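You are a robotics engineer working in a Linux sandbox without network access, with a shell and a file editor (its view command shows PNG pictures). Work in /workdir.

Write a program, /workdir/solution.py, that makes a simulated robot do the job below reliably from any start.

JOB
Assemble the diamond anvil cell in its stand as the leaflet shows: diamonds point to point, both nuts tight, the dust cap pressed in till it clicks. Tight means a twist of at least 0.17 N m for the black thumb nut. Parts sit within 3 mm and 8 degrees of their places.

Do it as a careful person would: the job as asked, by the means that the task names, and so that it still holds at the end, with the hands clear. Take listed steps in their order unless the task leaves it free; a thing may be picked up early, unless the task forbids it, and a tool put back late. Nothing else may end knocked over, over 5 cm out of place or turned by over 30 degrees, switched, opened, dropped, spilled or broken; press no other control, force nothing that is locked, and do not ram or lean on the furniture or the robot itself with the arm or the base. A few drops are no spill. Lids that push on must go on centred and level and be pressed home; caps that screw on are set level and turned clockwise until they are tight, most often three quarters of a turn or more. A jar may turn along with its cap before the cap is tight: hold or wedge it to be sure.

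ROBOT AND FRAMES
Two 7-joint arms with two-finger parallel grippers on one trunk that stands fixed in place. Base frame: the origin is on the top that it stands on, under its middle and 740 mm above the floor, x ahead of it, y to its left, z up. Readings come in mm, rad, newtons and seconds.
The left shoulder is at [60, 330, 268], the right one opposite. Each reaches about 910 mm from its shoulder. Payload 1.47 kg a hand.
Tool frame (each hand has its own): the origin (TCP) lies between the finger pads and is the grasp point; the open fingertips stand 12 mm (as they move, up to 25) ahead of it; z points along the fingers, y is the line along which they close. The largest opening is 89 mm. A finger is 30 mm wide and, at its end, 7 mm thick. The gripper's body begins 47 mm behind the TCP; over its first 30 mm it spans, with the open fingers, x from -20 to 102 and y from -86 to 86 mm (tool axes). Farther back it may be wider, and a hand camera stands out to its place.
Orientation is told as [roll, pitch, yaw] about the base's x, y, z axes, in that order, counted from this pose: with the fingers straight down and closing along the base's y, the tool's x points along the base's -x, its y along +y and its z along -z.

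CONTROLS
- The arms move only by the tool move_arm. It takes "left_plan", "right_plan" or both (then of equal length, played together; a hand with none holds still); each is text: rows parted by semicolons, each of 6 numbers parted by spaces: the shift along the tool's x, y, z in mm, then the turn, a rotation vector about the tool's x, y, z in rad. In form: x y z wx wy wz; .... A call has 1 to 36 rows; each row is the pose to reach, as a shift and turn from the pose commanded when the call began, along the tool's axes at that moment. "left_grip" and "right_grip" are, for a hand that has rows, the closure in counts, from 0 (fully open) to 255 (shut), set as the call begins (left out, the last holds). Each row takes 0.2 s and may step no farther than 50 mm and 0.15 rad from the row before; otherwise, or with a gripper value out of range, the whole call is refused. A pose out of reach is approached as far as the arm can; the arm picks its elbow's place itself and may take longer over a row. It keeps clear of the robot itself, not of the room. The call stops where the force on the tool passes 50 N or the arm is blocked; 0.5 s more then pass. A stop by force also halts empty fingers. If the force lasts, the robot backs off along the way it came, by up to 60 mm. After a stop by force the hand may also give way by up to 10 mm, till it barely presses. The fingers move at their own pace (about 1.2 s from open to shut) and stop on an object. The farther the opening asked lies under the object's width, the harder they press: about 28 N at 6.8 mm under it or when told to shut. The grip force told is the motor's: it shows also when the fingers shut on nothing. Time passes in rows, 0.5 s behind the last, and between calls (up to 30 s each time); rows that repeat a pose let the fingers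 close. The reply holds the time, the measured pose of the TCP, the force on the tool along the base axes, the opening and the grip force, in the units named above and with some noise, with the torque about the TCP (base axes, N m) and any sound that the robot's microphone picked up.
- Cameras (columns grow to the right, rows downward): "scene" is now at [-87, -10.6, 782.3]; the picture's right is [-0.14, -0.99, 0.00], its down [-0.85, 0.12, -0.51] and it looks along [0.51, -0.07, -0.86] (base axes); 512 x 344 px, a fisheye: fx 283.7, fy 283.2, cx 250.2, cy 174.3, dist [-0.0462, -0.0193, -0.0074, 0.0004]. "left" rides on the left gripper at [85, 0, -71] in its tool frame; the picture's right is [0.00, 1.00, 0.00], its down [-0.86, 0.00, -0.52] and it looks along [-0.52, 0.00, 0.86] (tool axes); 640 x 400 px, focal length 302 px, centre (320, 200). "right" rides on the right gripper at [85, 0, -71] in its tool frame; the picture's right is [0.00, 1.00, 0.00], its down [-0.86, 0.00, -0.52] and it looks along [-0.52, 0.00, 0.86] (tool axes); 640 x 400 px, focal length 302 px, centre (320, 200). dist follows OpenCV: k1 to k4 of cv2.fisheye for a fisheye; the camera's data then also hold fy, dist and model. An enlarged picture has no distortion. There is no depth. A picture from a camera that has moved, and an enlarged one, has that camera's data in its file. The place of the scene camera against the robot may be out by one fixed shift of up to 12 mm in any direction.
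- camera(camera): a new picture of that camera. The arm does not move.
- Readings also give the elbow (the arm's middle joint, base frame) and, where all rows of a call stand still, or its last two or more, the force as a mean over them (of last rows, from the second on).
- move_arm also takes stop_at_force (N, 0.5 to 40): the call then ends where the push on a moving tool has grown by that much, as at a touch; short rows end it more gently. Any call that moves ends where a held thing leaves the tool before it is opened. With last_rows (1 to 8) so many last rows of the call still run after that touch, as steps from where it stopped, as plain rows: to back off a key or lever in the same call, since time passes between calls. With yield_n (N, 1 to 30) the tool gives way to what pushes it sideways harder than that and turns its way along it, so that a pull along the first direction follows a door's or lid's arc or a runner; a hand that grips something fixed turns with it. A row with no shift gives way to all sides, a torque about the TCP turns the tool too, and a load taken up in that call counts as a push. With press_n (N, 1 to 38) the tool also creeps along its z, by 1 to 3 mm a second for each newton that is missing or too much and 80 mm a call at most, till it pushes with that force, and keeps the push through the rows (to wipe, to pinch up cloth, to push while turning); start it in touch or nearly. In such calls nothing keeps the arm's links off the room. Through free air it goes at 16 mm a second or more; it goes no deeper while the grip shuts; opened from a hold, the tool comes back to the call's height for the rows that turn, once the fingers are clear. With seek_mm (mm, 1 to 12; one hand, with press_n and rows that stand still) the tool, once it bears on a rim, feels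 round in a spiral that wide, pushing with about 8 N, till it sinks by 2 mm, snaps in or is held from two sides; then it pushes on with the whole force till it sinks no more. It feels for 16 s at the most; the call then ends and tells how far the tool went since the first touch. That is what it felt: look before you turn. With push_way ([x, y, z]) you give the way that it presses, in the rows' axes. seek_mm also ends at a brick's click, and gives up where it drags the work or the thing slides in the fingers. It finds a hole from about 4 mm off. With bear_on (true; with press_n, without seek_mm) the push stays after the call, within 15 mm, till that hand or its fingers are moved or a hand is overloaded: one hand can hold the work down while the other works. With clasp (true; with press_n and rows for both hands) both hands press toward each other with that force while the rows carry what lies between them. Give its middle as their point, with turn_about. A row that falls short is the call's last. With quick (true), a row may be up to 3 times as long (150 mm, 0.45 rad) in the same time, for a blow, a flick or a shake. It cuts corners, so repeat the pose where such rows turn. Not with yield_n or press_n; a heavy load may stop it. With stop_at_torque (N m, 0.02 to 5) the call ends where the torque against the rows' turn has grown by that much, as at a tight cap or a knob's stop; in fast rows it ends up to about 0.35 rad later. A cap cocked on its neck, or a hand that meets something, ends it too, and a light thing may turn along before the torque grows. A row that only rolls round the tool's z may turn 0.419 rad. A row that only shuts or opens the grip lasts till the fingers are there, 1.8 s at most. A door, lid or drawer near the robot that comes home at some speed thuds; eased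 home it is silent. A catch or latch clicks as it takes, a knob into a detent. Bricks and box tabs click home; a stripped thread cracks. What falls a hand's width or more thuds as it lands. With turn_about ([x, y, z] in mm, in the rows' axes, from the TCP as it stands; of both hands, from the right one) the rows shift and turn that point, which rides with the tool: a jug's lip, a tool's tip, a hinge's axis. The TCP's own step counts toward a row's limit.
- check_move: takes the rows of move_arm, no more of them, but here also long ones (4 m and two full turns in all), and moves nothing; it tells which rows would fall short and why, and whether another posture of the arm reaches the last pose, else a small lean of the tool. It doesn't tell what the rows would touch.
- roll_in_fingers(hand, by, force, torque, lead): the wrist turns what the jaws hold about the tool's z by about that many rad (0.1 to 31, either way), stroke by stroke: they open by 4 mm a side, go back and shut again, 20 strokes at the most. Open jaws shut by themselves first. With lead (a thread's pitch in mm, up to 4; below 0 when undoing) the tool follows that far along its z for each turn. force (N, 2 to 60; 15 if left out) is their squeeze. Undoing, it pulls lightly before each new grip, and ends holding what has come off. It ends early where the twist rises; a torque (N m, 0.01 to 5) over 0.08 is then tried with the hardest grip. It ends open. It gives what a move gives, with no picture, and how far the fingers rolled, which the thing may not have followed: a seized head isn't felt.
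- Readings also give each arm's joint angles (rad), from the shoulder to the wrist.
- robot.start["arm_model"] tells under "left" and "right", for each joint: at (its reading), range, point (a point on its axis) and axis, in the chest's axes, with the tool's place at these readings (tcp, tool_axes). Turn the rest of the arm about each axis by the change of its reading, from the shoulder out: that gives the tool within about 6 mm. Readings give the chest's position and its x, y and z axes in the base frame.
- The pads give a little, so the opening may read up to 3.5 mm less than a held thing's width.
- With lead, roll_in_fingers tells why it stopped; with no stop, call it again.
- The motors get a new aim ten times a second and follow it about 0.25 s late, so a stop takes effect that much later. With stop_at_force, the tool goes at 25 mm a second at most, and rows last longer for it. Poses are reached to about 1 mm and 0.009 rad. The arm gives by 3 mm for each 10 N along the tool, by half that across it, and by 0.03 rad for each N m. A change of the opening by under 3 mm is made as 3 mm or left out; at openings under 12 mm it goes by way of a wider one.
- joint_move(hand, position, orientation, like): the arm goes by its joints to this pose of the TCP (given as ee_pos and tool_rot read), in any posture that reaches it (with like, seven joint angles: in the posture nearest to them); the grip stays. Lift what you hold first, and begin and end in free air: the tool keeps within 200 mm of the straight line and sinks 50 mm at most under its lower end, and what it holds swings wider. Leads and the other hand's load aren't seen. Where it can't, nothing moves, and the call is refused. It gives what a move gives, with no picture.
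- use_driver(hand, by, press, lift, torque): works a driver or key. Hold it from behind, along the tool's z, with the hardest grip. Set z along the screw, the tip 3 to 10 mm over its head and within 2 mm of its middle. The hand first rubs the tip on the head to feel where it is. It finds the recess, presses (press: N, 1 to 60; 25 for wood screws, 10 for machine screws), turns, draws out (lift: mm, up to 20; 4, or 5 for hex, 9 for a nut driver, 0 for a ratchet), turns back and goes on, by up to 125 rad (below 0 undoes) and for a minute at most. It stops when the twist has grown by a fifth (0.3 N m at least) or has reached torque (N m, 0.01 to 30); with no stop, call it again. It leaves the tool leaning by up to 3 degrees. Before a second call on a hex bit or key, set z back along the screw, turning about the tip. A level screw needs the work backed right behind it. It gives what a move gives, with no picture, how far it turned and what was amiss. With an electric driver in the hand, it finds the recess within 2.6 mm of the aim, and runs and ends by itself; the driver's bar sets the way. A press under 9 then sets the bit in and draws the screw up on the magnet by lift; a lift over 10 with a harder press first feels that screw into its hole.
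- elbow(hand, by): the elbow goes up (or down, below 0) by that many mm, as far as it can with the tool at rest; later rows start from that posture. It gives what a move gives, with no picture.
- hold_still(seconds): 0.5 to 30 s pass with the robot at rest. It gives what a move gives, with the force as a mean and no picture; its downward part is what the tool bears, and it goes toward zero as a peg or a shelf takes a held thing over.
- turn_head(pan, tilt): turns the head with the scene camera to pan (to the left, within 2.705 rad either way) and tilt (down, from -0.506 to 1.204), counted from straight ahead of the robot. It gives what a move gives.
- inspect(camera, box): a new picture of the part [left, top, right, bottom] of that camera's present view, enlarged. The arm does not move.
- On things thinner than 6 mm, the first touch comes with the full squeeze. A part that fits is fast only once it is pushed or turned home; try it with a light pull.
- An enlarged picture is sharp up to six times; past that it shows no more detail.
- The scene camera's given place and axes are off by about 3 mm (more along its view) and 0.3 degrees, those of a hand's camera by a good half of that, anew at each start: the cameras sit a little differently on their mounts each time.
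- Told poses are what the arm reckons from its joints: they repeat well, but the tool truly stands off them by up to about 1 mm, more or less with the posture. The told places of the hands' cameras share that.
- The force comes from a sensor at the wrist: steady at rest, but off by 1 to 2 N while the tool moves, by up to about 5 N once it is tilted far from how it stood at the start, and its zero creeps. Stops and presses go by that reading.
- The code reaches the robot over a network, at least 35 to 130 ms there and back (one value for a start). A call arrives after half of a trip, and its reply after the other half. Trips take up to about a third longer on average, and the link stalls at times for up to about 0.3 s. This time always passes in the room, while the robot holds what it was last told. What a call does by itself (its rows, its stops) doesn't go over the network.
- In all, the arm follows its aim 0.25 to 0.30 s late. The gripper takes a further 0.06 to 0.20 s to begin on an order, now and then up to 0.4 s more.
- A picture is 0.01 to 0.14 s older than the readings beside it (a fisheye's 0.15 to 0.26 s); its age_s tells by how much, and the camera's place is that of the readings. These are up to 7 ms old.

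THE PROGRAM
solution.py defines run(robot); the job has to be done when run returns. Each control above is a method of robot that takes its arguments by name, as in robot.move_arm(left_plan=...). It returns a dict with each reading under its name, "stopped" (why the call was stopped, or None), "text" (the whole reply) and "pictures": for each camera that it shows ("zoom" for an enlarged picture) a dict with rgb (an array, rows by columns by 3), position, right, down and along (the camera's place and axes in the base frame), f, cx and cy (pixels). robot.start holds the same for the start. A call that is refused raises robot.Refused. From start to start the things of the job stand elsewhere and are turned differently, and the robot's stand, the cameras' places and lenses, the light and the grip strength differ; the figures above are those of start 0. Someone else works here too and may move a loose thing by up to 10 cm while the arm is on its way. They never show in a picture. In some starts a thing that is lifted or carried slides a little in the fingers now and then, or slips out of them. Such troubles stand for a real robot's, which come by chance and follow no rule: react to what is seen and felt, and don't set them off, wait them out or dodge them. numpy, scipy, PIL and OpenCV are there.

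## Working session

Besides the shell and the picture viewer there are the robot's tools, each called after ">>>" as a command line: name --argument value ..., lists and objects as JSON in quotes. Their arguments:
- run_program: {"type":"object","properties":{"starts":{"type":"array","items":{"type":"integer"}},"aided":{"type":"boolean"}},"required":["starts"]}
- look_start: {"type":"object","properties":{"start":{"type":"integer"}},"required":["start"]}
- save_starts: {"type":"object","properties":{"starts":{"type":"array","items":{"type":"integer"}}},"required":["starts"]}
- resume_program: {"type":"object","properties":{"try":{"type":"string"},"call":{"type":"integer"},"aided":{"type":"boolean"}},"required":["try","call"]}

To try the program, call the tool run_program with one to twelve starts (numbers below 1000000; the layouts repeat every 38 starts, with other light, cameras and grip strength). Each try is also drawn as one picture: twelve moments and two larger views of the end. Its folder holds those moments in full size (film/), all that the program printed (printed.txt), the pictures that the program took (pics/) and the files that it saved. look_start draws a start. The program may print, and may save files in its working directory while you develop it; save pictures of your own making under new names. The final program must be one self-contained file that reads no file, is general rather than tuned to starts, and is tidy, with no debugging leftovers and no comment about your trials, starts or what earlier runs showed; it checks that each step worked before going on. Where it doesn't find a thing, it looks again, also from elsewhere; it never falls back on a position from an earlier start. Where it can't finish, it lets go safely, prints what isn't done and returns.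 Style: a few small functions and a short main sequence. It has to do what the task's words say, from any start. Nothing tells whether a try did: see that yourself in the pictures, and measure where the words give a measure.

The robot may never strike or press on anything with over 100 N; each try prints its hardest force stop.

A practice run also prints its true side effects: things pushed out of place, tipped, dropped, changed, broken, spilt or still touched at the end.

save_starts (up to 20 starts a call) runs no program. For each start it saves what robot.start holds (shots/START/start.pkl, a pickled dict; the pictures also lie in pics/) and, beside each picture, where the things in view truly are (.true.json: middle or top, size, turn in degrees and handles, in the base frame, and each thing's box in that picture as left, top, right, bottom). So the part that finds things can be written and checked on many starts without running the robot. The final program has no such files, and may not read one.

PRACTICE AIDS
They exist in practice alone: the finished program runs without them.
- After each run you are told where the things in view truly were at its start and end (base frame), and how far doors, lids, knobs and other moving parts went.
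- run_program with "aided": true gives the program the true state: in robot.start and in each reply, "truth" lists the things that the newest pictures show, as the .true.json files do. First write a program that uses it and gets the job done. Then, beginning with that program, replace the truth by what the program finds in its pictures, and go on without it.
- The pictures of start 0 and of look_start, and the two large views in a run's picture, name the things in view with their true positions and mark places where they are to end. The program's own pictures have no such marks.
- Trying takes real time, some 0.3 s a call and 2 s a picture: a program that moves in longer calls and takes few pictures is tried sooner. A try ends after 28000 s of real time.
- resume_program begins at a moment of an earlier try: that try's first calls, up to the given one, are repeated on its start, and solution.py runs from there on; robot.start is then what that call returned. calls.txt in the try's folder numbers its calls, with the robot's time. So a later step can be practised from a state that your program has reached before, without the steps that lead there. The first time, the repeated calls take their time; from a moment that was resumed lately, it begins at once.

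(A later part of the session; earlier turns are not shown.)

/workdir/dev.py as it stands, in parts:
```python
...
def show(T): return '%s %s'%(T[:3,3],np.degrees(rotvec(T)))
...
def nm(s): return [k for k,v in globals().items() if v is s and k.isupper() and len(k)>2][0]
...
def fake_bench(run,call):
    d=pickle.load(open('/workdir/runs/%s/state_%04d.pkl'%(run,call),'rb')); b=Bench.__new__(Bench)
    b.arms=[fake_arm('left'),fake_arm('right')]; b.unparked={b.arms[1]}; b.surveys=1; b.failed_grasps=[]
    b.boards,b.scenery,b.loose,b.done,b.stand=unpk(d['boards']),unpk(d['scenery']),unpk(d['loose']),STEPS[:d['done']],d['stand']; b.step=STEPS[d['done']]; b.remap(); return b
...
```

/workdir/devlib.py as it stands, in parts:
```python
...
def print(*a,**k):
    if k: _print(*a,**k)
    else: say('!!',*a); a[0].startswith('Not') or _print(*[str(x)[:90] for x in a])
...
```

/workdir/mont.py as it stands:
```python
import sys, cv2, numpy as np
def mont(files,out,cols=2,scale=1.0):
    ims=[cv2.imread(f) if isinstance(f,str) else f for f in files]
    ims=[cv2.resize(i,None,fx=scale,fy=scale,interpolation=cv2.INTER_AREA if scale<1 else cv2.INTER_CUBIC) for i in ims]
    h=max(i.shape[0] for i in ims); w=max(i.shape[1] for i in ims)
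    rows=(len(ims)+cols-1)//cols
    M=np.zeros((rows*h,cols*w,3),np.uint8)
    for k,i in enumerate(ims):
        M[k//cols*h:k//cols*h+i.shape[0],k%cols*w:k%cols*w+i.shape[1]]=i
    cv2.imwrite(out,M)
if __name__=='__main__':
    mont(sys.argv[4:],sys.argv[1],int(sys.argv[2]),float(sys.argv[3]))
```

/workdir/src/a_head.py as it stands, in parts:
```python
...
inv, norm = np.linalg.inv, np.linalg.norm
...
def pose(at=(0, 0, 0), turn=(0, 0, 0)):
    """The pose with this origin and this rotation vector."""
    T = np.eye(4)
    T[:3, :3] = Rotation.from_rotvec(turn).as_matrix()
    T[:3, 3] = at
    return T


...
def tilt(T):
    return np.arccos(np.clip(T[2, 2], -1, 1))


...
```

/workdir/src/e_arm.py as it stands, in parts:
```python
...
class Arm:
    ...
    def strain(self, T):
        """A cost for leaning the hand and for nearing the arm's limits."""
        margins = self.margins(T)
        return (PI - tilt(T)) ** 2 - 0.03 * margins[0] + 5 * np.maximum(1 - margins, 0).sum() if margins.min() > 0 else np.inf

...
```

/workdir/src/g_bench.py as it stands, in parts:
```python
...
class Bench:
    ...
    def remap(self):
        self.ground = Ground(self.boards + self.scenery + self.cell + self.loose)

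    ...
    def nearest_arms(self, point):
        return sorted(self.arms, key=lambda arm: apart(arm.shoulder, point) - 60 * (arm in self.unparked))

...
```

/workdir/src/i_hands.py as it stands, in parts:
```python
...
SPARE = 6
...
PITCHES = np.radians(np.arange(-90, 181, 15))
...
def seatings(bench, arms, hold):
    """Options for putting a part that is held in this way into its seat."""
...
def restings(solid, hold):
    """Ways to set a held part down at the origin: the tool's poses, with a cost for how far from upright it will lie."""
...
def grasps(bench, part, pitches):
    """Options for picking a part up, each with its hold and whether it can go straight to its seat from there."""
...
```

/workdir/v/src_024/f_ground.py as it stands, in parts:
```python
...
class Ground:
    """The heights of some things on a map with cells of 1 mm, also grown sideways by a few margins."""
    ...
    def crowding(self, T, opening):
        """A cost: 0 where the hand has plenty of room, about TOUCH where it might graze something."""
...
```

>>> run_program --starts '[0,1,2,4,5,8,11,17]' --aided true

```text
start 0: the program ran to its end; ended at 1429 s after 619 calls; force stops 0; side effects: none; picture: runs/025_start0/film.png
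truly, at the start (base frame, mm): blue loading stand middle [307.0, -47.0, 13.0], turned -21.0 degrees; diamond anvil middle [283.0, -191.0, 16.0], turned 90.0 degrees; studded platen middle [245.0, 227.0, 38.0], turned 2.0 degrees; drilled platen middle [254.0, 141.0, 14.0], turned -177.0 degrees; diamond anvil middle [344.0, -237.0, 18.0], turned 89.0 degrees; copper gasket ring middle [268.0, -243.0, 15.0], turned -58.0 degrees; guide pin middle [401.0, -189.0, 38.0], turned 89.0 degrees; blue spring stack middle [450.0, -151.0, 5.0], turned -3.0 degrees; guide pin middle [400.0, -237.0, 38.0], turned 89.0 degrees; blue spring stack middle [358.0, -296.0, 13.0], turned 104.0 degrees; black thumb nut middle [444.0, -359.0, 9.0], turned -132.0 degrees; black thumb nut middle [444.0, -313.0, 9.0], turned 9.0 degrees; sponge middle [552.0, -588.0, 126.0]; lint-free cloth middle [358.0, -584.0, 111.0], its own corners [[453.0, -649.0, 111.0], [424.0, -495.0, 112.0], [269.0, -521.0, 113.0], [298.0, -675.0, 111.0]], 100% lying open; sponge middle [662.0, -589.0, 126.0]; anvil cell leaflet middle [599.0, -12.0, 133.0], turned -90.0 degrees
truly, at the end (base frame, mm): blue loading stand middle [307.0, -48.0, 13.0], turned -21.0 degrees; studded platen middle [308.0, -47.0, 57.0], turned -21.0 degrees; drilled platen middle [309.0, -48.0, 71.0], turned 160.0 degrees; copper gasket ring middle [309.0, -48.0, 52.0], turned -101.0 degrees; guide pin middle [329.0, -37.0, 52.0], turned 169.0 degrees; blue spring stack middle [340.0, -60.0, 81.0], turned -117.0 degrees; guide pin middle [287.0, -57.0, 52.0], turned 175.0 degrees; blue spring stack middle [276.0, -36.0, 83.0], turned -129.0 degrees; black thumb nut middle [276.0, -35.0, 95.0], turned 145.0 degrees; black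 thumb nut middle [340.0, -59.0, 93.0], turned 115.0 degrees; red dust cap middle [309.0, -48.0, 81.0], turned 18.0 degrees; lint-free cloth middle [358.0, -584.0, 111.0], its own corners [[453.0, -649.0, 111.0], [424.0, -495.0, 112.0], [269.0, -521.0, 113.0], [298.0, -675.0, 111.0]], 100% lying open; sponge middle [552.0, -588.0, 126.0]; blue lab t-shirt middle [530.0, 350.0, 48.0], its own corners (two of the hem, then the upper outer ends) [[523.0, 444.0, 8.0], [549.0, 340.0, 6.0], [402.0, 432.0, 16.0], [591.0, 419.0, 5.0]], the middle of its top edge [497.0, 240.0, 8.0], 12% lying open; laundry basket middle [508.0, 342.0, 45.0], turned 179.0 degrees; platen board middle [355.0, 136.0, 4.0], turned -87.0 degrees
diamond anvil: it is not in sight
diamond anvil: it is not in sight

start 1: the program ran to its end; ended at 1438 s after 648 calls; force stops 0; side effects: none; picture: runs/025_start1/film.png
truly, at the start (base frame, mm): blue loading stand middle [344.0, 4.0, 13.0], turned -6.0 degrees; diamond anvil middle [326.0, -166.0, 16.0], turned 90.0 degrees; studded platen middle [377.0, 152.0, 46.0], turned 90.0 degrees; drilled platen middle [208.0, 127.0, 12.0], turned -99.0 degrees; diamond anvil middle [326.0, -214.0, 18.0], turned 90.0 degrees; copper gasket ring middle [207.0, -127.0, 7.0], turned 134.0 degrees; guide pin middle [382.0, -166.0, 38.0], turned 90.0 degrees; blue spring stack middle [321.0, -350.0, 5.0], turned 51.0 degrees; guide pin middle [382.0, -214.0, 38.0], turned 90.0 degrees; blue spring stack middle [428.0, -231.0, 7.0], turned -94.0 degrees; black thumb nut middle [382.0, -262.0, 16.0], turned 90.0 degrees; black thumb nut middle [406.0, -107.0, 8.0], turned -166.0 degrees; anvil board middle [318.0, -238.0, 11.0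], turned -90.0 degrees; anvil cell leaflet middle [568.0, -3.0, 133.0], turned -92.0 degrees; lint-free cloth middle [344.0, -561.0, 111.0], its own corners [[439.0, -625.0, 111.0], [409.0, -471.0, 112.0], [254.0, -499.0, 113.0], [284.0, -653.0, 111.0]], 100% lying open; platen board middle [319.0, 152.0, 4.0], turned -90.0 degrees
truly, at the end (base frame, mm): blue loading stand middle [344.0, 4.0, 13.0], turned -6.0 degrees; studded platen middle [344.0, 5.0, 57.0], turned 174.0 degrees; drilled platen middle [345.0, 5.0, 71.0], turned -6.0 degrees; guide pin middle [362.0, 20.0, 52.0], turned 40.0 degrees; blue spring stack middle [310.0, 9.0, 82.0], turned -52.0 degrees; guide pin middle [326.0, -10.0, 52.0], turned -169.0 degrees; blue spring stack middle [378.0, 1.0, 82.0], turned 161.0 degrees; black thumb nut middle [378.0, 1.0, 94.0], turned -130.0 degrees; black thumb nut middle [311.0, 8.0, 94.0], turned -109.0 degrees; red dust cap middle [345.0, 5.0, 81.0], turned 163.0 degrees; lint-free cloth middle [344.0, -561.0, 111.0], its own corners [[439.0, -625.0, 111.0], [409.0, -471.0, 112.0], [254.0, -499.0, 113.0], [284.0, -653.0, 111.0]], 100% lying open; sponge middle [538.0, -563.0, 126.0]; blue lab t-shirt middle [507.0, 375.0, 48.0], its own corners (two of the hem, then the upper outer ends) [[499.0, 469.0, 8.0], [526.0, 364.0, 6.0], [377.0, 455.0, 16.0], [567.0, 444.0, 5.0]], the middle of its top edge [474.0, 264.0, 8.0], 12% lying open; laundry basket middle [484.0, 367.0, 45.0], turned 180.0 degrees; platen board middle [319.0, 152.0, 4.0], turned -90.0 degrees; lint-free cloth middle [344.0, -761.0, 111.0], its own corners [[430.0, -836.0, 114.0], [419.0, -679.0, 111.0], [262.0, -688.0, 112.0], [274.0, -845.0, 111.0]], 100% lying open
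brass rocker: the fingers did not close on it

start 2: the program ran to its end; ended at 1762 s after 807 calls; force stops 0; side effects: none; picture: runs/025_start2/film.png
truly, at the start (base frame, mm): blue loading stand middle [203.0, -51.0, 13.0], turned 19.0 degrees; brass rocker middle [150.0, -150.0, 11.0], turned 9.0 degrees; studded platen middle [275.0, 156.0, 46.0], turned -88.0 degrees; drilled platen middle [177.0, 176.0, 12.0], turned 41.0 degrees; copper gasket ring middle [156.0, -210.0, 15.0], turned 3.0 degrees; guide pin middle [317.0, -193.0, 38.0], turned 84.0 degrees; blue spring stack middle [363.0, -294.0, 5.0], turned 154.0 degrees; guide pin middle [312.0, -241.0, 38.0], turned 84.0 degrees; black thumb nut middle [349.0, -369.0, 8.0], turned -84.0 degrees; black thumb nut middle [281.0, -338.0, 16.0], turned 98.0 degrees; sponge middle [433.0, -604.0, 126.0]; anvil cell leaflet middle [520.0, -81.0, 133.0], turned -89.0 degrees; lint-free cloth middle [241.0, -583.0, 111.0], its own corners [[329.0, -656.0, 111.0], [314.0, -499.0, 112.0], [157.0, -512.0, 113.0], [172.0, -668.0, 111.0]], 100% lying open; sponge middle [543.0, -614.0, 126.0]; platen board middle [293.0, 118.0, 4.0], turned -94.0 degrees; anvil board middle [246.0, -259.0, 11.0], turned -96.0 degrees
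truly, at the end (base frame, mm): blue loading stand middle [203.0, -51.0, 13.0], turned 19.0 degrees; brass rocker middle [203.0, -52.0, 33.0], turned 32.0 degrees; studded platen middle [204.0, -51.0, 57.0], turned 19.0 degrees; drilled platen middle [204.0, -51.0, 71.0], turned -161.0 degrees; guide pin middle [194.0, -72.0, 52.0], turned 64.0 degrees; black thumb nut middle [172.0, -62.0, 95.0], turned 124.0 degrees; black thumb nut middle [236.0, -40.0, 93.0], turned -46.0 degrees; red dust cap middle [76.0, -255.0, 9.0], turned -105.0 degrees; lint-free cloth middle [241.0, -583.0, 111.0], its own corners [[329.0, -656.0, 111.0], [314.0, -499.0, 112.0], [157.0, -512.0, 113.0], [172.0, -668.0, 111.0]], 100% lying open; sponge middle [433.0, -604.0, 126.0]; blue lab t-shirt middle [493.0, 333.0, 48.0], its own corners (two of the hem, then the upper outer ends) [[495.0, 428.0, 8.0], [511.0, 321.0, 6.0], [372.0, 426.0, 16.0], [560.0, 396.0, 5.0]], the middle of its top edge [450.0, 226.0, 8.0], 12% lying open; laundry basket middle [470.0, 327.0, 45.0], turned 174.0 degrees; sponge middle [543.0, -614.0, 126.0]; platen board middle [293.0, 118.0, 4.0], turned -94.0 degrees; lint-free cloth middle [221.0, -781.0, 111.0], its own corners [[300.0, -865.0, 114.0], [304.0, -707.0, 111.0], [147.0, -701.0, 112.0], [143.0, -858.0, 111.0]], 100% lying open; service report middle [463.0, -808.0, 110.0], its own corners [[359.0, -732.0, 110.0], [358.0, -880.0, 110.0], [568.0, -883.0, 110.0], [569.0, -735.0, 111.0]], 100% lying open
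dust cap: there is no room for the hand
dust cap: there is no room for the hand
dust cap: there is no room for the hand
dust cap: there is no room for the hand
dust cap: there is no room for the hand
dust cap: there is no room for the hand
dust cap: there is no room for the hand
dust cap: there is no room for the hand

start 4: the program ran to its end; ended at 1917 s after 944 calls; force stops 0; side effects: none; picture: runs/025_start4/film.png
truly, at the start (base frame, mm): blue loading stand middle [263.0, -98.0, 13.0], turned 2.0 degrees; studded platen middle [334.0, 72.0, 46.0], turned -59.0 degrees; drilled platen middle [188.0, 37.0, 14.0], turned 77.0 degrees; copper gasket ring middle [235.0, -233.0, 15.0], turned -156.0 degrees; guide pin middle [331.0, -217.0, 38.0], turned 88.0 degrees; guide pin middle [329.0, -265.0, 38.0], turned 88.0 degrees; blue spring stack middle [335.0, -350.0, 13.0], turned -25.0 degrees; black thumb nut middle [374.0, -278.0, 9.0], turned 139.0 degrees; black thumb nut middle [366.0, -200.0, 16.0], turned -121.0 degrees; anvil cell leaflet middle [535.0, -41.0, 133.0], turned -91.0 degrees; sponge middle [473.0, -619.0, 126.0]; lint-free cloth middle [280.0, -611.0, 111.0], its own corners [[373.0, -678.0, 111.0], [347.0, -523.0, 112.0], [192.0, -546.0, 113.0], [217.0, -701.0, 111.0]], 100% lying open; sponge middle [583.0, -623.0, 126.0]; platen board middle [281.0, 98.0, 4.0], turned -94.0 degrees; anvil board middle [264.0, -287.0, 11.0], turned -92.0 degrees; blue lab t-shirt middle [472.0, 319.0, 48.0], its own corners (two of the hem, then the upper outer ends) [[467.0, 414.0, 8.0], [491.0, 308.0, 6.0], [345.0, 404.0, 16.0], [534.0, 387.0, 5.0]], the middle of its top edge [436.0, 210.0, 8.0], 12% lying open
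truly, at the end (base frame, mm): blue loading stand middle [263.0, -98.0, 13.0], turned 2.0 degrees; brass rocker middle [263.0, -97.0, 33.0], turned 165.0 degrees; studded platen middle [263.0, -98.0, 57.0], turned 2.0 degrees; drilled platen middle [263.0, -98.0, 72.0], turned -177.0 degrees; copper gasket ring middle [263.0, -98.0, 52.0], turned 169.0 degrees; guide pin middle [247.0, -115.0, 52.0], turned -163.0 degrees; black thumb nut middle [297.0, -97.0, 93.0], turned 49.0 degrees; red dust cap middle [189.0, -368.0, 17.0], turned 5.0 degrees; lint-free cloth middle [280.0, -611.0, 111.0], its own corners [[373.0, -678.0, 111.0], [347.0, -523.0, 112.0], [192.0, -546.0, 113.0], [217.0, -701.0, 111.0]], 100% lying open; sponge middle [473.0, -619.0, 126.0]; blue lab t-shirt middle [472.0, 319.0, 48.0], its own corners (two of the hem, then the upper outer ends) [[467.0, 414.0, 8.0], [491.0, 308.0, 6.0], [345.0, 404.0, 16.0], [534.0, 387.0, 5.0]], the middle of its top edge [436.0, 210.0, 8.0], 12% lying open; laundry basket middle [449.0, 312.0, 45.0], turned 178.0 degrees; sponge middle [583.0, -623.0, 126.0]; platen board middle [281.0, 98.0, 4.0], turned -94.0 degrees; lint-free cloth middle [273.0, -811.0, 111.0], its own corners [[357.0, -888.0, 114.0], [351.0, -731.0, 111.0], [194.0, -735.0, 112.0], [200.0, -892.0, 111.0]], 100% lying open; anvil board middle [264.0, -287.0, 11.0], turned -92.0 degrees
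truly, parts that move: mounting parts cabinet beam stops drawer slides from 0 (shut) to 115 (open) mm: 0 at the start, 0 to 0 on the way, 0 at the end; mounting parts cabinet spare drawer slides from 0 (shut) to 115 (open) mm: 0 at the start, 0 to 0 on the way, 0 at the end
thumb nut: there is no room for the hand
thumb nut: the right arm stopped in row 25 (right hand): the held thing left the tool; the
thumb nut: it is not in sight
thumb nut: it is not in sight
thumb nut: it is not in sight
thumb nut: it is not in sight
thumb nut: it is not in sight
thumb nut: it is not in sight
thumb nut: it is not in sight
thumb nut: it is not in sight

start 5: the program ran to its end; ended at 1087 s after 664 calls; force stops 0; side effects: none; picture: runs/025_start5/film.png
truly, at the start (base frame, mm): blue loading stand middle [326.0, -126.0, 13.0], turned -130.0 degrees; brass rocker middle [256.0, -280.0, 14.0], turned -95.0 degrees; diamond anvil middle [294.0, -257.0, 16.0], turned 87.0 degrees; studded platen middle [366.0, 75.0, 46.0], turned -166.0 degrees; drilled platen middle [220.0, 55.0, 14.0], turned 27.0 degrees; copper gasket ring middle [300.0, -343.0, 15.0], turned -32.0 degrees; guide pin middle [350.0, -260.0, 38.0], turned 87.0 degrees; blue spring stack middle [389.0, -316.0, 9.0], turned 92.0 degrees; guide pin middle [347.0, -308.0, 38.0], turned 87.0 degrees; blue spring stack middle [294.0, -410.0, 13.0], turned -106.0 degrees; black thumb nut middle [386.0, -409.0, 9.0], turned 130.0 degrees; black thumb nut middle [400.0, -360.0, 12.0], turned 90.0 degrees; anvil cell leaflet middle [541.0, -136.0, 133.0], turned -92.0 degrees; platen board middle [301.0, 60.0, 4.0], turned -94.0 degrees; sponge middle [483.0, -665.0, 126.0]; lint-free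 cloth middle [290.0, -652.0, 111.0], its own corners [[381.0, -722.0, 111.0], [359.0, -566.0, 112.0], [203.0, -585.0, 113.0], [225.0, -741.0, 111.0]], 100% lying open
truly, at the end (base frame, mm): blue loading stand middle [326.0, -126.0, 13.0], turned -130.0 degrees; brass rocker middle [326.0, -126.0, 33.0], turned -86.0 degrees; studded platen middle [325.0, -126.0, 57.0], turned 50.0 degrees; drilled platen middle [220.0, 55.0, 14.0], turned 27.0 degrees; blue spring stack middle [389.0, -316.0, 9.0], turned 92.0 degrees; blue spring stack middle [294.0, -410.0, 13.0], turned -106.0 degrees; black thumb nut middle [386.0, -409.0, 9.0], turned 130.0 degrees; black thumb nut middle [400.0, -360.0, 12.0], turned 90.0 degrees; red dust cap middle [134.0, -384.0, 9.0], turned 34.0 degrees; lint-free cloth middle [290.0, -652.0, 111.0], its own corners [[381.0, -722.0, 111.0], [359.0, -566.0, 112.0], [203.0, -585.0, 113.0], [225.0, -741.0, 111.0]], 100% lying open; blue lab t-shirt middle [503.0, 274.0, 48.0], its own corners (two of the hem, then the upper outer ends) [[500.0, 368.0, 8.0], [521.0, 262.0, 6.0], [378.0, 361.0, 16.0], [567.0, 339.0, 5.0]], the middle of its top edge [464.0, 165.0, 8.0], 12% lying open; sponge middle [483.0, -665.0, 126.0]; laundry basket middle [480.0, 267.0, 45.0], turned 177.0 degrees; anvil board middle [282.0, -328.0, 11.0], turned -93.0 degrees; sponge middle [593.0, -671.0, 126.0]; platen board middle [301.0, 60.0, 4.0], turned -94.0 degrees
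guide pin: the right arm stopped in row 5 (right hand): the held thing left the tool; the 
guide pin: it is not in sight
guide pin: it is not in sight
guide pin: it is not in sight
guide pin: it is not in sight
guide pin: it is not in sight
guide pin: it is not in sight
guide pin: it is not in sight

start 8: the program ran to its end; ended at 1642 s after 750 calls; force stops 0; side effects: none; picture: runs/025_start8/film.png
truly, at the start (base frame, mm): blue loading stand middle [307.0, -45.0, 13.0], turned -176.0 degrees; diamond anvil middle [287.0, -167.0, 8.0], turned 173.0 degrees; studded platen middle [366.0, 147.0, 46.0], turned 147.0 degrees; drilled platen middle [212.0, 129.0, 14.0], turned -150.0 degrees; copper gasket ring middle [188.0, -213.0, 15.0], turned 64.0 degrees; guide pin middle [339.0, -212.0, 38.0], turned 84.0 degrees; blue spring stack middle [366.0, -388.0, 7.0], turned -115.0 degrees; guide pin middle [335.0, -260.0, 38.0], turned 84.0 degrees; blue spring stack middle [319.0, -171.0, 5.0], turned -161.0 degrees; black thumb nut middle [351.0, -296.0, 16.0], turned 82.0 degrees; black thumb nut middle [325.0, -355.0, 16.0], turned 84.0 degrees; sponge middle [455.0, -622.0, 126.0]; sponge middle [565.0, -633.0, 126.0]; lint-free cloth middle [263.0, -601.0, 111.0], its own corners [[351.0, -674.0, 111.0], [336.0, -518.0, 112.0], [179.0, -530.0, 113.0], [194.0, -687.0, 111.0]], 100% lying open; anvil cell leaflet middle [537.0, -116.0, 133.0], turned -88.0 degrees; platen board middle [307.0, 111.0, 4.0], turned -96.0 degrees
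truly, at the end (base frame, mm): blue loading stand middle [307.0, -45.0, 13.0], turned -176.0 degrees; studded platen middle [308.0, -45.0, 57.0], turned 3.0 degrees; drilled platen middle [307.0, -45.0, 71.0], turned -177.0 degrees; black thumb nut middle [342.0, -44.0, 93.0], turned -123.0 degrees; black thumb nut middle [274.0, -47.0, 95.0], turned 74.0 degrees; red dust cap middle [406.0, -410.0, 9.0], turned 165.0 degrees; lint-free cloth middle [263.0, -601.0, 111.0], its own corners [[351.0, -674.0, 111.0], [336.0, -518.0, 112.0], [179.0, -530.0, 113.0], [194.0, -687.0, 111.0]], 100% lying open; sponge middle [455.0, -622.0, 126.0]; blue lab t-shirt middle [516.0, 314.0, 48.0], its own corners (two of the hem, then the upper outer ends) [[517.0, 409.0, 8.0], [534.0, 302.0, 6.0], [395.0, 407.0, 16.0], [583.0, 377.0, 5.0]], the middle of its top edge [473.0, 207.0, 8.0], 12% lying open; laundry basket middle [493.0, 309.0, 45.0], turned 174.0 degrees; sponge middle [565.0, -633.0, 126.0]; platen board middle [307.0, 111.0, 4.0], turned -96.0 degrees; lint-free cloth middle [243.0, -800.0, 111.0], its own corners [[322.0, -883.0, 114.0], [326.0, -726.0, 111.0], [169.0, -719.0, 112.0], [165.0, -877.0, 111.0]], 100% lying open; anvil board middle [269.0, -277.0, 11.0], turned -96.0 degrees; service report middle [485.0, -826.0, 110.0], its own corners [[381.0, -751.0, 110.0], [379.0, -899.0, 110.0], [589.0, -902.0, 110.0], [591.0, -754.0, 111.0]], 100% lying open

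start 11: the program ran to its end; ended at 1391 s after 580 calls; force stops 0; side effects: none; picture: runs/025_start11/film.png
truly, at the start (base frame, mm): blue loading stand middle [303.0, -53.0, 13.0], turned 83.0 degrees; brass rocker middle [143.0, -156.0, 6.0], turned -127.0 degrees; studded platen middle [313.0, 135.0, 46.0], turned 109.0 degrees; drilled platen middle [166.0, 151.0, 14.0], turned 147.0 degrees; copper gasket ring middle [236.0, -279.0, 15.0], turned 36.0 degrees; guide pin middle [318.0, -187.0, 38.0], turned 92.0 degrees; blue spring stack middle [371.0, -371.0, 5.0], turned 177.0 degrees; guide pin middle [319.0, -235.0, 38.0], turned 92.0 degrees; black thumb nut middle [365.0, -323.0, 12.0], turned 83.0 degrees; black thumb nut middle [364.0, -273.0, 11.0], turned -160.0 degrees; sponge middle [486.0, -579.0, 126.0]; anvil cell leaflet middle [508.0, -22.0, 133.0], turned -96.0 degrees; sponge middle [596.0, -576.0, 126.0]; lint-free cloth middle [293.0, -584.0, 111.0], its own corners [[390.0, -644.0, 111.0], [354.0, -491.0, 112.0], [201.0, -524.0, 113.0], [236.0, -677.0, 111.0]], 100% lying open; platen board middle [241.0, 136.0, 4.0], turned -93.0 degrees; anvil board middle [256.0, -261.0, 11.0], turned -88.0 degrees
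truly, at the end (base frame, mm): blue loading stand middle [303.0, -53.0, 13.0], turned 83.0 degrees; studded platen middle [303.0, -52.0, 57.0], turned 83.0 degrees; drilled platen middle [304.0, -52.0, 71.0], turned 82.0 degrees; guide pin middle [289.0, -34.0, 52.0], turned 136.0 degrees; blue spring stack middle [298.0, -87.0, 82.0], turned 90.0 degrees; guide pin middle [318.0, -70.0, 52.0], turned 100.0 degrees; black thumb nut middle [299.0, -86.0, 94.0], turned 41.0 degrees; black thumb nut middle [307.0, -18.0, 93.0], turned 115.0 degrees; red dust cap middle [304.0, -52.0, 81.0], turned 112.0 degrees; lint-free cloth middle [293.0, -584.0, 111.0], its own corners [[390.0, -644.0, 111.0], [354.0, -491.0, 112.0], [201.0, -524.0, 113.0], [236.0, -677.0, 111.0]], 100% lying open; blue lab t-shirt middle [424.0, 358.0, 48.0], its own corners (two of the hem, then the upper outer ends) [[413.0, 451.0, 8.0], [444.0, 348.0, 6.0], [292.0, 433.0, 16.0], [482.0, 429.0, 5.0]], the middle of its top edge [395.0, 246.0, 8.0], 12% lying open; sponge middle [486.0, -579.0, 126.0]; laundry basket middle [402.0, 349.0, 45.0], turned -178.0 degrees; sponge middle [596.0, -576.0, 126.0]; platen board middle [241.0, 136.0, 4.0], turned -93.0 degrees; lint-free cloth middle [299.0, -783.0, 111.0], its own corners [[388.0, -855.0, 114.0], [372.0, -699.0, 111.0], [215.0, -713.0, 112.0], [232.0, -869.0, 111.0]], 100% lying open

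start 17: the program ran to its end; ended at 1494 s after 651 calls; force stops 0; side effects: none; picture: runs/025_start17/film.png
truly, at the start (base frame, mm): blue loading stand middle [374.0, -76.0, 13.0], turned -75.0 degrees; diamond anvil middle [337.0, -160.0, 8.0], turned 175.0 degrees; studded platen middle [386.0, 89.0, 46.0], turned 140.0 degrees; drilled platen middle [226.0, 173.0, 11.0], turned -76.0 degrees; copper gasket ring middle [263.0, -249.0, 15.0], turned 40.0 degrees; guide pin middle [382.0, -213.0, 38.0], turned 86.0 degrees; blue spring stack middle [421.0, -319.0, 7.0], turned -95.0 degrees; guide pin middle [379.0, -261.0, 38.0], turned 86.0 degrees; blue spring stack middle [428.0, -228.0, 5.0], turned 122.0 degrees; black thumb nut middle [376.0, -309.0, 16.0], turned 86.0 degrees; black thumb nut middle [389.0, -393.0, 11.0], turned -156.0 degrees; anvil cell leaflet middle [575.0, -45.0, 133.0], turned -92.0 degrees; sponge middle [511.0, -620.0, 126.0]; platen board middle [340.0, 109.0, 4.0], turned -94.0 degrees; lint-free cloth middle [318.0, -605.0, 111.0], its own corners [[408.0, -675.0, 111.0], [388.0, -519.0, 112.0], [232.0, -536.0, 113.0], [252.0, -692.0, 111.0]], 100% lying open; anvil board middle [313.0, -280.0, 11.0], turned -94.0 degrees
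truly, at the end (base frame, mm): blue loading stand middle [374.0, -76.0, 13.0], turned -75.0 degrees; studded platen middle [375.0, -77.0, 57.0], turned 104.0 degrees; drilled platen middle [375.0, -77.0, 71.0], turned -77.0 degrees; diamond anvil middle [375.0, -77.0, 60.0], turned 178.0 degrees; guide pin middle [395.0, -89.0, 52.0], turned 107.0 degrees; blue spring stack middle [367.0, -43.0, 83.0], turned -166.0 degrees; guide pin middle [354.0, -65.0, 52.0], turned 120.0 degrees; black thumb nut middle [383.0, -110.0, 93.0], turned -122.0 degrees; black thumb nut middle [366.0, -44.0, 95.0], turned 146.0 degrees; red dust cap middle [240.0, -399.0, 9.0], turned 172.0 degrees; lint-free cloth middle [318.0, -605.0, 111.0], its own corners [[408.0, -675.0, 111.0], [388.0, -519.0, 112.0], [232.0, -536.0, 113.0], [252.0, -692.0, 111.0]], 100% lying open; sponge middle [511.0, -620.0, 126.0]; blue lab t-shirt middle [543.0, 318.0, 48.0], its own corners (two of the hem, then the upper outer ends) [[541.0, 413.0, 8.0], [561.0, 307.0, 6.0], [419.0, 407.0, 16.0], [607.0, 383.0, 5.0]], the middle of its top edge [503.0, 210.0, 8.0], 12% lying open; laundry basket middle [520.0, 312.0, 45.0], turned 176.0 degrees; platen board middle [340.0, 109.0, 4.0], turned -94.0 degrees; lint-free cloth middle [304.0, -804.0, 111.0], its own corners [[385.0, -885.0, 114.0], [385.0, -727.0, 111.0], [227.0, -726.0, 112.0], [228.0, -883.0, 111.0]], 100% lying open
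```

```bash
cd /workdir && cp -r src v/src_025 && ./sm 025 && W=230 ./lg 025_start0 '== step 10' | cut -c1-230
```

```text
025_start0: 2 2 2 2 4 2 2 2 2 2 2 2 2 2 1 1  | 0 undone | end t 1429.2 real 2321 cpu 196
025_start1: 2 3 2 2 2 2 2 2 3 2 2 4 2 2 1 1  | 0 undone | end t 1438.2 real 2140 cpu 186
025_start11: 2 2 2 2 2 2 2 2 2 2 3 3 2 2 1 1  | 0 undone | end t 1391.2 real 2088 cpu 174
025_start17: 2 2 4 2 2 2 2 2 2 3 2 8 1  | 5 undone | end t 1494.3 real 2272 cpu 188
025_start2: 2 2 2 2 2 2 2 2 2 2 2 3 2 8 1  | 2 undone | end t 1762.0 real 2613 cpu 233
025_start4: 2 2 2 2 2 2 2 2 2 2 3 8 1  | 5 undone | end t 1916.9 real 2581 cpu 444
025_start5: 2 2 2 2 2 2 8 1  | 10 undone | end t 1086.9 real 1364 cpu 184
025_start8: 2 3 3 2 2 2 2 2 2 3 2 3 2 8 1  | 2 undone | end t 1641.5 real 2394 cpu 190
== step 10 NUT call 488 t 870.0 real 1199 cpu 175
 examine k66 [ 443.9 -313.2 9.4] -> NUT [ 443.9 -313.3 9. ] t11 h0 err [-0.1 -0.3 0. ] true t12 | NUT:198/0.79 NUT:198/0.79
 take_hold right cost -0.3 [ 448.4 -313.3 33. ] lean [-0. 10.7] yaw -105 hold phi 0 at [ 0. 0. 24.4] w25 direct True 1s
 #498 {'sf': 5} [448.8, -313.5, 33.0] F [-0.3, 0.8, 0.1] w 30.7 
 #500 {'sf': 40} [448.5, -313.2, 58.3] F [-0.3, 0.7, -0.2] w 24.8 
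 insert right cost -0.3 [339.3 -59.7 117.9] lean [0.1 0.2] yaw -141 0s
 in hand k67 [-0.5 -0.7 0.3] [ 0.9 -0. -0.5] err [-0.9 -0.1 0.2] true t1 NUT:85/0.84
 stand k68 [-0.3 0.4 0. ] 0.06
 insert right cost -0.2 [339.5 -59.3 118.2] lean [-0.6 -0.4] yaw -141 0s
 #508 {'sf': 4} [340.1, -59.2, 124.7] F [-0.3, 0.8, 0.8] w 24.5 {'touch'}
 #509 roll_in_fingers {'hand': 'right', 'by': 31, 'lead': 1, 'torque': 0.25} [339.1, -59.8, 121.2] F [-0.3, 0.7, 0.2] w 37.5 {'fingers rolled': 19.024, 'strokes': 7}
 #510 roll_in_fingers {'hand': 'right', 'by': 23.07334155810323, 'lead': 1, 'torque': 0.25} [339.5, -60.4, 119.5] F [-0.5, 0.5, 0.2] w 37.5 {'fingers rolled': 15.708, 'strokes': 6}
 #511 roll_in_fingers {'hand': 'right', 'by': 7.36534155810323, 'lead': 1, 'torque': 0.25} [339.0, -59.0, 117.8] F [-0.6, 0.6, 0.0] w 37.5 {'fingers rolled': 7.365, 'strokes': 4}
== step 10 NUT call 513 t 1072.0 real 1558 cpu 178
 examine k69 [339. -59.2 93.5] -> NUT [338.6 -59. 93.3] t1 h-0 err [-0.4 0. 0.3] true t0 | NUT:189/0.76 NUT:184/0.75
== step 11 NUT call 519 t 1078.5 real 1565 cpu 180
 examine k70 [ 443.8 -359.1 9.2] -> NUT [ 443.8 -359. 9. ] t10 h1 err [-0.2 -0. -0. ] true t11 | NUT:186/0.76 NUT:186/0.77
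 take_hold right cost -0.3 [ 448.1 -359. 33. ] lean [-0.1 10.2] yaw -104 hold phi 0 at [ 0. 0. 24.4] w25 direct True 1s
 #529 {'sf': 5} [447.9, -359.0, 32.8] F [-0.5, 0.5, 0.1] w 31.6 
 #531 {'sf': 40} [448.1, -359.0, 58.0] F [-0.5, 0.5, -0.6] w 24.8 
 insert right cost -0.3 [275.4 -35.1 118.2] lean [-0.1 0.1] yaw -126 0s
 in hand k71 [-0.3 -0.5 0.5] [ 1.6 0.2 -0.1] err [-0.5 0.3 -0.2] true t1 NUT:95/0.88
 stand k72 [ 0.5 -0. -0. ] 1.43
 insert right cost -0.1 [275.7 -35.5 118.6] lean [-1.1 -1.2] yaw -124 0s
 #539 {'sf': 4} [275.4, -35.3, 125.4] F [-0.7, 0.5, 0.7] w 24.8 {'touch'}
 #540 roll_in_fingers {'hand': 'right', 'by': 31, 'lead': 1, 'torque': 0.25} [275.4, -35.8, 121.4] F [-0.4, 0.4, 0.1] w 37.5 {'fingers rolled': 19.199, 'strokes': 7}
 #541 roll_in_fingers {'hand': 'right', 'by': 22.89834155810323, 'lead': 1, 'torque': 0.25} [276.3, -34.8, 119.1] F [-0.4, 0.6, 0.0] w 37.5 {'fingers rolled': 10.891, 'strokes': 6}
 #542 roll_in_fingers {'hand': 'right', 'by': 12.00734155810323, 'lead': 1, 'torque': 0.25} [275.8, -34.3, 118.3] F [-0.3, 0.6, -0.2] w 37.5 {'the twist at the wrist rose to the torque asked for', 'fingers rolled': 1.728, 'strokes
== step 11 NUT call 544 t 1276.0 real 1958 cpu 183
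 examine k73 [275.7 -35.8 93.5] -> NUT [275.4 -34.6 95. ] t1 h-19 err [0.4 0.4 0. ] true t0 | NUT:185/0.77 NUT:185/0.77
== step tighten NUT call 550 t 1282.8 real 1966 cpu 185
 stand k74 [-0.1 0.2 0. ] -0.52
 take_hold right cost 2.5 [339.6 -58.5 116.4] lean [0. 0.] yaw -135 hold phi 0 at [ 0. 0. 22.9] w25 direct True 1s
 #560 {'sf': 5} [339.9, -58.2, 116.3] F [-0.5, 0.7, 0.3] w 30.7 
 #562 roll_in_fingers {'hand': 'right', 'by': 15.707963267948966, 'lead': 1, 'torque': 0.25} [339.3, -59.6, 115.8] F [-0.4, 0.7, -0.1] w 37.5 {'the twist at the wrist rose to the torque asked for', 'fingers rolled': 1.169, 'stroke
== step tighten NUT call 564 t 1319.3 real 2045 cpu 186
 stand k75 [ 0. 0.2 -0. ] 0.49
 take_hold right cost 2.5 [275.6 -35.4 116.4] lean [0. 0.] yaw -119 hold phi 0 at [ 0. 0. 22.9] w25 direct True 1s
 #574 {'sf': 5} [275.6, -35.5, 116.3] F [-0.5, 0.8, 0.0] w 30.7 
 #576 roll_in_fingers {'hand': 'right', 'by': 15.707963267948966, 'lead': 1, 'torque': 0.25} [275.2, -35.1, 115.2] F [-0.7, 0.7, 0.1] w 37.5 {'the twist at the wrist rose to the torque asked for', 'fingers rolled': 0.82, 'strokes'
== step 12 CAP call 578 t 1351.3 real 2143 cpu 187
 examine k76 [ 185.1 -344.3 9.3] -> CAP [ 185.1 -344.3 9.6] t0 h0 err [ 0.1 -0.3 0.6] true t0 | CAP:92/0.72 CAP:92/0.72
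 take_hold right cost 5.2 [ 189. -345.2 37.2] lean [ 6.8 29.2] yaw 167 hold phi 30 at [10.4 0. 25.9] w18 direct True 4s
 #588 {'sf': 5} [189.2, -345.7, 37.1] F [-0.6, 0.7, 0.1] w 23.6 
 #590 {'sf': 40} [190.1, -345.7, 62.8] F [-0.8, 0.7, -0.3] w 18.0 
 insert right cost 3.9 [311.7 -48.2 108. ] lean [ 9.7 28.4] yaw 160 0s
 in hand k77 [-0.2 -0. 0.9] [-0.1 -0. 0.1] err [-0.2 0.9 -0. ] true t30 CAP:43/0.88
 stand k78 [ 0.2 -0.1 -0. ] -0.63
 insert right cost 3.3 [312.4 -48.6 108.7] lean [10.1 28.2] yaw 160 0s
 #597 {'sf': 4} [312.4, -48.7, 113.7] F [-0.9, 0.7, 0.1] w 18.0 {'touch'}
 #598 {'press_n': 8, 'seek_mm': 3} [313.3, -50.2, 109.9] F [-1.4, 1.7, 0.9] w 18.0 {'stopped in row 3 (right hand): it sank and bears again, or is held from two sides', 'went': [0.6, -1.9, 0.1]}
 #599 {'sf': 4} [313.4, -49.7, 109.9] F [-1.4, 1.4, 0.8] w 18.0 {'touch'}
== step 12 CAP call 601 t 1398.3 real 2264 cpu 194
 examine k79 [308.7 -48.6 81.7] -> CAP [308.7 -47.3 81.9] t1 h161 err [-0.3 -0.3 -0.1] true t1 | CAP:120/0.86 CAP:121/0.87
== step press_home CAP call 607 t 1405.0 real 2271 cpu 195
 stand k80 [ 0.6 -0.8 0. ] 0.80
 press_home right cost 14.7 [308.5 -47.6 114.4] lean [0. 0.] yaw -135 0s
 #616 {'sf': 3} [308.6, -47.2, 115.7] F [-0.4, 0.5, 0.9] w 0.0 {'touch'}
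 #617 {'press_n': 38} [309.9, -46.0, 114.0] F [-11.6, -9.1, 39.8] w 0.0 {'heard': 'snap'}
== step withdraw CAP call 618 t 1425.1 real 2317 cpu 196
end t 1429.2 real 2321 cpu 196
```

```bash
cd /workdir && W=200 ./lg 025_start17 '== step 11' | head -40; echo; W=200 ./lg 025_start8 '== step 12' | head -42
```

```text
== step 11 NUT call 524 t 1081.2 real 1562 cpu 161
 examine k62 [ 389. -393.2 11. ] -> NUT [ 389.1 -393.3 11.3] t53 h-94 err [ 0.1 -0.3 0.3] true t52 | NUT:178/0.82 NUT:174/0.81
 take_hold right cost 10.9 [ 388.8 -398.4 36. ] lean [ 7.8 -0.6] yaw -94 hold phi 45 at [ 1.7 0. 25.2] w25 direct False 1s
 #534 {'sf': 5} [389.1, -398.2, 35.5] F [-0.2, 0.0, -0.2] w 30.7 
 #536 {'sf': 40} [388.7, -398.4, 61.1] F [0.3, 0.0, -0.7] w 24.4 
 set_down right cost 2.1 [ 277.7 -285.9 38.8] lean [-26. 15.] yaw -120 0s
 #539 {'sf': 4} [278.6, -285.6, 43.9] F [0.9, -0.2, -0.2] w 24.4 
 #540 {'sf': 3} [278.6, -285.6, 40.5] F [1.0, -0.3, 0.7] w 24.4 {'touch'}
== step 11 NUT call 542 t 1114.6 real 1598 cpu 165
 examine k63 [ 272.8 -295.7 17.6] -> NUT [ 273.5 -293.7 15.7] t1 h-2 err [ 0.5 -0.7 -0.3] true t0 | NUT:173/0.73 NUT:-10/0.32x
 take_hold right cost 4.4 [ 273.5 -293.7 38.6] lean [0. 0.] yaw -170 hold phi 0 at [ 0. 0. 22.9] w25 direct True 5s
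 #552 {'sf': 5} [273.9, -293.6, 39.3] F [0.1, 0.0, -0.2] w 30.4 
 #554 {'sf': 40} [273.9, -293.8, 64.3] F [0.1, 0.0, -0.5] w 24.8 
 insert right cost -0.3 [366.2 -44.6 117. ] lean [-0.1 -0.1] yaw -135 0s
 in hand k64 [-0. 0.3 0.4] [ 0.3 0.1 -0. ] err [ 0.4 -0.7 0.2] true t0 NUT:85/0.88
 stand k65 [-0.2 0.3 -0. ] 1.55
 insert right cost -0.3 [364.9 -44.3 117.5] lean [-0.3 -0.2] yaw -133 0s
 #561 {'sf': 4} [364.9, -44.0, 123.8] F [0.5, 0.0, 0.4] w 24.8 {'touch'}
 #562 roll_in_fingers {'hand': 'right', 'by': 31, 'lead': 1, 'torque': 0.25} [365.2, -44.0, 120.7] F [0.5, 0.1, 0.0] w 37.6 {'fingers rolled': 18.326, 'strokes': 7}
 #563 roll_in_fingers {'hand': 'right', 'by': 23.77134155810323, 'lead': 1, 'torque': 0.25} [366.2, -43.3, 118.2] F [0.8, 0.0, -0.2] w 37.6 {'fingers rolled': 11.798, 'strokes': 6}
 #564 roll_in_fingers {'hand': 'right', 'by': 11.97334155810323, 'lead': 1, 'torque': 0.25} [366.0, -43.6, 118.3] F [0.4, 0.0, -0.2] w 37.6 {'the twist at the wrist rose to the torque asked for', 'fin
== step 11 NUT call 566 t 1304.3 real 1917 cpu 173
 examine k66 [365. -44.8 93.5] -> NUT [366. -43.9 95. ] t0 h-0 err [-0. 0.1 0. ] true t0 | NUT:184/0.77 NUT:175/0.75
 take_hold right cost -0.5 [366. -43.9 117.9] lean [-0. 0.] yaw -135 hold phi 0 at [ 0. 0. 22.9] w25 direct True 1s
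 #576 {'sf': 5} [365.8, -44.0, 118.2] F [0.4, 0.0, -0.2] w 30.4 
 #578 roll_in_fingers {'hand': 'right', 'by': np.float64(7.599799339874152), 'lead': 1, 'torque': 0.25} [365.8, -43.6, 118.2] F [0.5, 0.1, -0.1] w 37.6 {'the twist at the wrist rose to the torque aske
== step 11 NUT call 580 t 1335.5 real 1971 cpu 176
 examine k67 [365. -44.8 93.5] -> NUT [365.6 -43.9 95.2] t0 h1 err [-0.4 0.1 0.2] true t0 | NUT:178/0.75 NUT:175/0.75
 take_hold right cost -0.5 [365.6 -43.9 118.1] lean [0. 0.] yaw -138 hold phi 0 at [ 0. 0. 22.9] w25 direct True 1s
 #590 {'sf': 5} [366.0, -43.9, 117.8] F [0.5, -0.1, -0.1] w 30.4 
 #592 roll_in_fingers {'hand': 'right', 'by': np.float64(8.810786491632935), 'lead': 1, 'torque': 0.25} [365.9, -43.7, 117.8] F [0.7, 0.0, 0.0] w 37.6 {'the twist at the wrist rose to the torque asked
== step 11 NUT call 594 t 1366.1 real 2027 cpu 178
 examine k68 [365. -44.8 93.5] -> NUT [366.1 -43.9 95.1] t1 h0 err [0.1 0.1 0.1] true t0 | NUT:209/0.82 NUT:202/0.81
 take_hold right cost -0.5 [366.1 -43.9 118. ] lean [0. 0.] yaw -136 hold phi 0 at [ 0. 0. 22.9] w25 direct True 1s
 #604 {'sf': 5} [365.9, -43.8, 118.2] F [0.7, 0.0, 0.0] w 31.4 
 #606 roll_in_fingers {'hand': 'right', 'by': np.float64(8.427861331579333), 'lead': 1, 'torque': 0.25} [365.8, -43.5, 118.0] F [0.5, 0.0, 0.1] w 37.6 {'the twist at the wrist rose to the torque asked
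== step 11 NUT call 608 t 1396.7 real 2084 cpu 181
 examine k69 [365. -44.8 93.5] -> NUT [365.7 -43.8 95.2] t1 h1 err [-0.3 -0.8 0.2] true t0 | NUT:169/0.73 NUT:151/0.69
 take_hold right cost -0.5 [365.7 -43.8 118.1] lean [0. 0.] yaw -142 hold phi 0 at [ 0. 0. 22.9] w25 direct True 1s
 #618 {'sf': 5} [365.8, -43.9, 118.5] F [0.6, 0.1, -0.2] w 31.4 

== step 12 CAP call 604 t 1390.4 real 2122 cpu 171
 examine k70 [ 189.5 -390.2 8.7] -> CAP [ 189.6 -390.3 8.8] t90 h-95 err [ 0.6 -0.3 -0.2] true t90 | CAP:108/0.82 CAP:105/0.80
 take_hold right cost 33.7 [ 195. -398.6 31.5] lean [ 1.3 14.9] yaw -95 hold phi 90 at [ 7.8 0. 23.5] w18 direct False 1s
 #615 {'sf': 5} [195.5, -399.1, 32.0] F [0.3, 0.5, 0.0] w 24.4 
 #617 {'sf': 40} [194.7, -399.0, 56.5] F [0.2, 0.7, 0.1] w 17.6 
 set_down right cost 18.8 [ 394.8 -415.4 34.1] lean [-4.3 2.5] yaw -120 0s
 #620 {'sf': 4} [394.8, -415.3, 39.5] F [0.2, 0.9, -0.3] w 17.6 
 #621 {'sf': 3} [395.4, -415.4, 33.8] F [0.0, 1.1, 0.3] w 17.6 {'touch'}
== step 12 CAP call 623 t 1425.4 real 2162 cpu 173
 examine k71 [ 398.4 -410.2 8.9] -> CAP [ 400.5 -412.2 9.4] t90 h-120 err [ 0.5 -0.2 0.4] true t90 | CAP:100/0.81 CAP:-4/0.33x
 take_hold right cost 27.3 [ 399.1 -414.6 32.9] lean [0. 0.] yaw -120 hold phi 90 at [ 2.8 0. 23.5] w18 direct False 1s
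 #633 {'sf': 5} [399.4, -414.4, 32.9] F [0.2, 0.7, 0.0] w 24.4 
 #635 {'sf': 40} [399.4, -414.2, 58.1] F [0.0, 0.7, -0.6] w 17.6 
 set_down right cost 18.4 [ 399.8 -410.5 32.7] lean [-4.8 1.3] yaw -105 0s
 #638 {'sf': 4} [399.7, -410.5, 38.1] F [0.4, 1.3, -0.2] w 17.6 
 #639 {'sf': 3} [399.8, -410.7, 33.2] F [0.1, 0.8, 0.6] w 17.6 {'touch'}
== step 12 CAP call 641 t 1454.6 real 2192 cpu 176
 examine k72 [ 400. -410.3 9.8] -> CAP [ 400.1 -411.2 8.9] t90 h-105 err [ 0.1 -0.2 -0.1] true t90 | CAP:119/0.89 CAP:-5/0.33x
 take_hold right cost 27.0 [ 405.2 -415.5 31.6] lean [ 3.8 14.5] yaw -105 hold phi 90 at [ 2.8 0. 23.5] w18 direct False 1s
 #651 {'sf': 5} [405.5, -415.5, 31.6] F [0.6, 1.0, 0.1] w 23.9 
 #653 {'sf': 40} [404.9, -415.6, 56.3] F [0.3, 1.2, -0.2] w 17.6 
 set_down right cost 18.5 [ 403.2 -412.6 32.5] lean [0. 0.] yaw -105 0s
 #656 {'sf': 4} [403.6, -412.9, 37.6] F [0.2, 1.0, -0.1] w 17.6 
 #657 {'sf': 3} [403.9, -413.1, 32.6] F [-0.1, 0.5, 0.3] w 17.6 {'touch'}
== step 12 CAP call 659 t 1485.4 real 2225 cpu 178
 examine k73 [ 403.6 -409.8 9. ] -> CAP [ 406.7 -410.7 8.9] t90 h-105 err [ 0.7 0.3 -0.1] true t90 | CAP:99/0.80 CAP:-17/0.27x
 take_hold right cost 27.3 [ 405.9 -413.5 32.4] lean [0. 0.] yaw -105 hold phi 90 at [ 2.8 0. 23.5] w18 direct False 1s
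 #669 {'sf': 5} [406.4, -413.3, 32.5] F [0.0, 0.7, 0.0] w 23.9 
 #671 {'sf': 40} [405.9, -413.1, 56.9] F [0.3, 0.5, -0.4] w 17.6 
 set_down right cost 18.4 [ 405.3 -412.4 32.5] lean [0. 0.] yaw -105 0s
 #674 {'sf': 4} [405.3, -412.7, 37.4] F [-0.2, 0.7, -0.3] w 17.6 
 #675 {'sf': 3} [405.8, -412.8, 32.3] F [-0.1, 0.5, 0.0] w 17.6 {'touch'}
== step 12 CAP call 677 t 1515.4 real 2258 cpu 181
 examine k74 [ 406.5 -410.4 8.8] -> CAP [ 406.5 -410.7 8.5] t90 h-105 err [ 0.5 0.3 -0.5] true t90 | CAP:114/0.87 CAP:111/0.87
 take_hold right cost 27.3 [ 405.7 -413.4 32. ] lean [0. 0.] yaw -105 hold phi 90 at [ 2.8 0. 23.5] w18 direct False 1s
 #687 {'sf': 5} [406.0, -412.8, 31.8] F [0.1, 0.4, -0.5] w 23.9 
 #689 {'sf': 40} [405.6, -413.2, 56.8] F [0.0, 0.6, -0.3] w 17.6 
 set_down right cost 18.4 [ 405.5 -412.1 32.9] lean [0. 0.] yaw -105 0s
 #692 {'sf': 4} [405.6, -411.8, 37.9] F [0.0, 0.5, -0.3] w 17.6 
 #693 {'sf': 3} [405.9, -412.0, 32.1] F [-0.2, 0.8, 0.3] w 17.6 {'touch'}
== step 12 CAP call 695 t 1546.3 real 2291 cpu 183
 examine k75 [ 406.4 -409.8 8.2] -> CAP [ 406.5 -409.6 8.4] t90 h-105 err [ 0.5 0.4 -0.6] true t90 | CAP:120/0.90 CAP:118/0.90
```

```bash
cd /workdir && export OMP_NUM_THREADS=1 OPENBLAS_NUM_THREADS=1 && cat > t23.py <<'E'
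from dev import *
b=fake_bench('025_start8',659); part=b.loose.pop(); b.remap(); print(nm(part.solid),show(part.pose))
bare=Ground([]); arms=b.nearest_arms(part.at)
G=list(grasps(b,part,PITCHES))
byhold={}
for o in G:
    h=o.detail[0]; k=(round(180-np.degrees(tilt(h.pose))),round(h.width),*np.round(inv(h.pose)[[0,2],3],1), round(h.pose[0,2],1))
    if o.cost<byhold.get(k,(99,))[0]: byhold[k]=(o.cost,o)
for k,(c,o) in sorted(byhold.items(),key=lambda x:x[1][0])[:400]:
    if k[0]>80: continue
    h=o.detail[0]
    d=min([x.cost for x in seatings(b,arms[:1],h)],default=99)
    r=min([(c+bare.crowding(T,h.width),c) for c,T in restings(part.solid,h)],default=(99,0))
    print(k,'tot %.1f hold %.1f crowd %.1f strain %.1f direct %.1f rest %.1f %.1f'%(c,h.cost,b.ground.crowding(o.pose,h.width+SPARE),o.arm.strain(o.pose),d,*r))
E
python3 t23.py | sed 's/np.float64//g' | head -40
```

```text
CAP [ 403.6  -409.78    9.04] [ 80.44  61.02 -80.46]
(75, 18, (-9.3), (24.2), (1.0)) tot 36.3 hold 1.5 crowd 1.9 strain 6.0 direct 99.0 rest 18.0 18.0
(75, 18, (-9.3), (22.7), (1.0)) tot 42.1 hold 0.7 crowd 14.5 strain -0.0 direct 99.0 rest 18.0 18.0
(75, 18, (-6.3), (25.2), (1.0)) tot 43.4 hold 1.6 crowd 9.0 strain 5.8 direct 99.0 rest 18.0 18.0
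(75, 18, (-9.3), (21.2), (1.0)) tot 45.5 hold 0.7 crowd 17.8 strain -0.0 direct 99.0 rest 18.0 18.0
(75, 18, (-6.3), (24.2), (1.0)) tot 49.3 hold 0.5 crowd 15.8 strain 6.0 direct 99.0 rest 18.0 18.0
(75, 18, (-6.3), (22.7), (1.0)) tot 57.0 hold 0.5 crowd 23.1 strain 6.4 direct 99.0 rest 18.0 18.0
(75, 18, (-6.3), (21.2), (1.0)) tot 64.2 hold 0.6 crowd 32.9 strain 3.7 direct 99.0 rest 18.0 18.0
(75, 18, (-2.3), (25.2), (1.0)) tot 82.4 hold 1.4 crowd 50.4 strain 3.6 direct 99.0 rest 18.0 18.0
(75, 18, (-2.3), (24.2), (1.0)) tot 83.2 hold 0.3 crowd 52.3 strain 3.6 direct 99.0 rest 18.0 18.0
(75, 18, (-2.3), (22.7), (1.0)) tot 85.4 hold 0.3 crowd 54.5 strain 3.6 direct 99.0 rest 18.0 18.0
```

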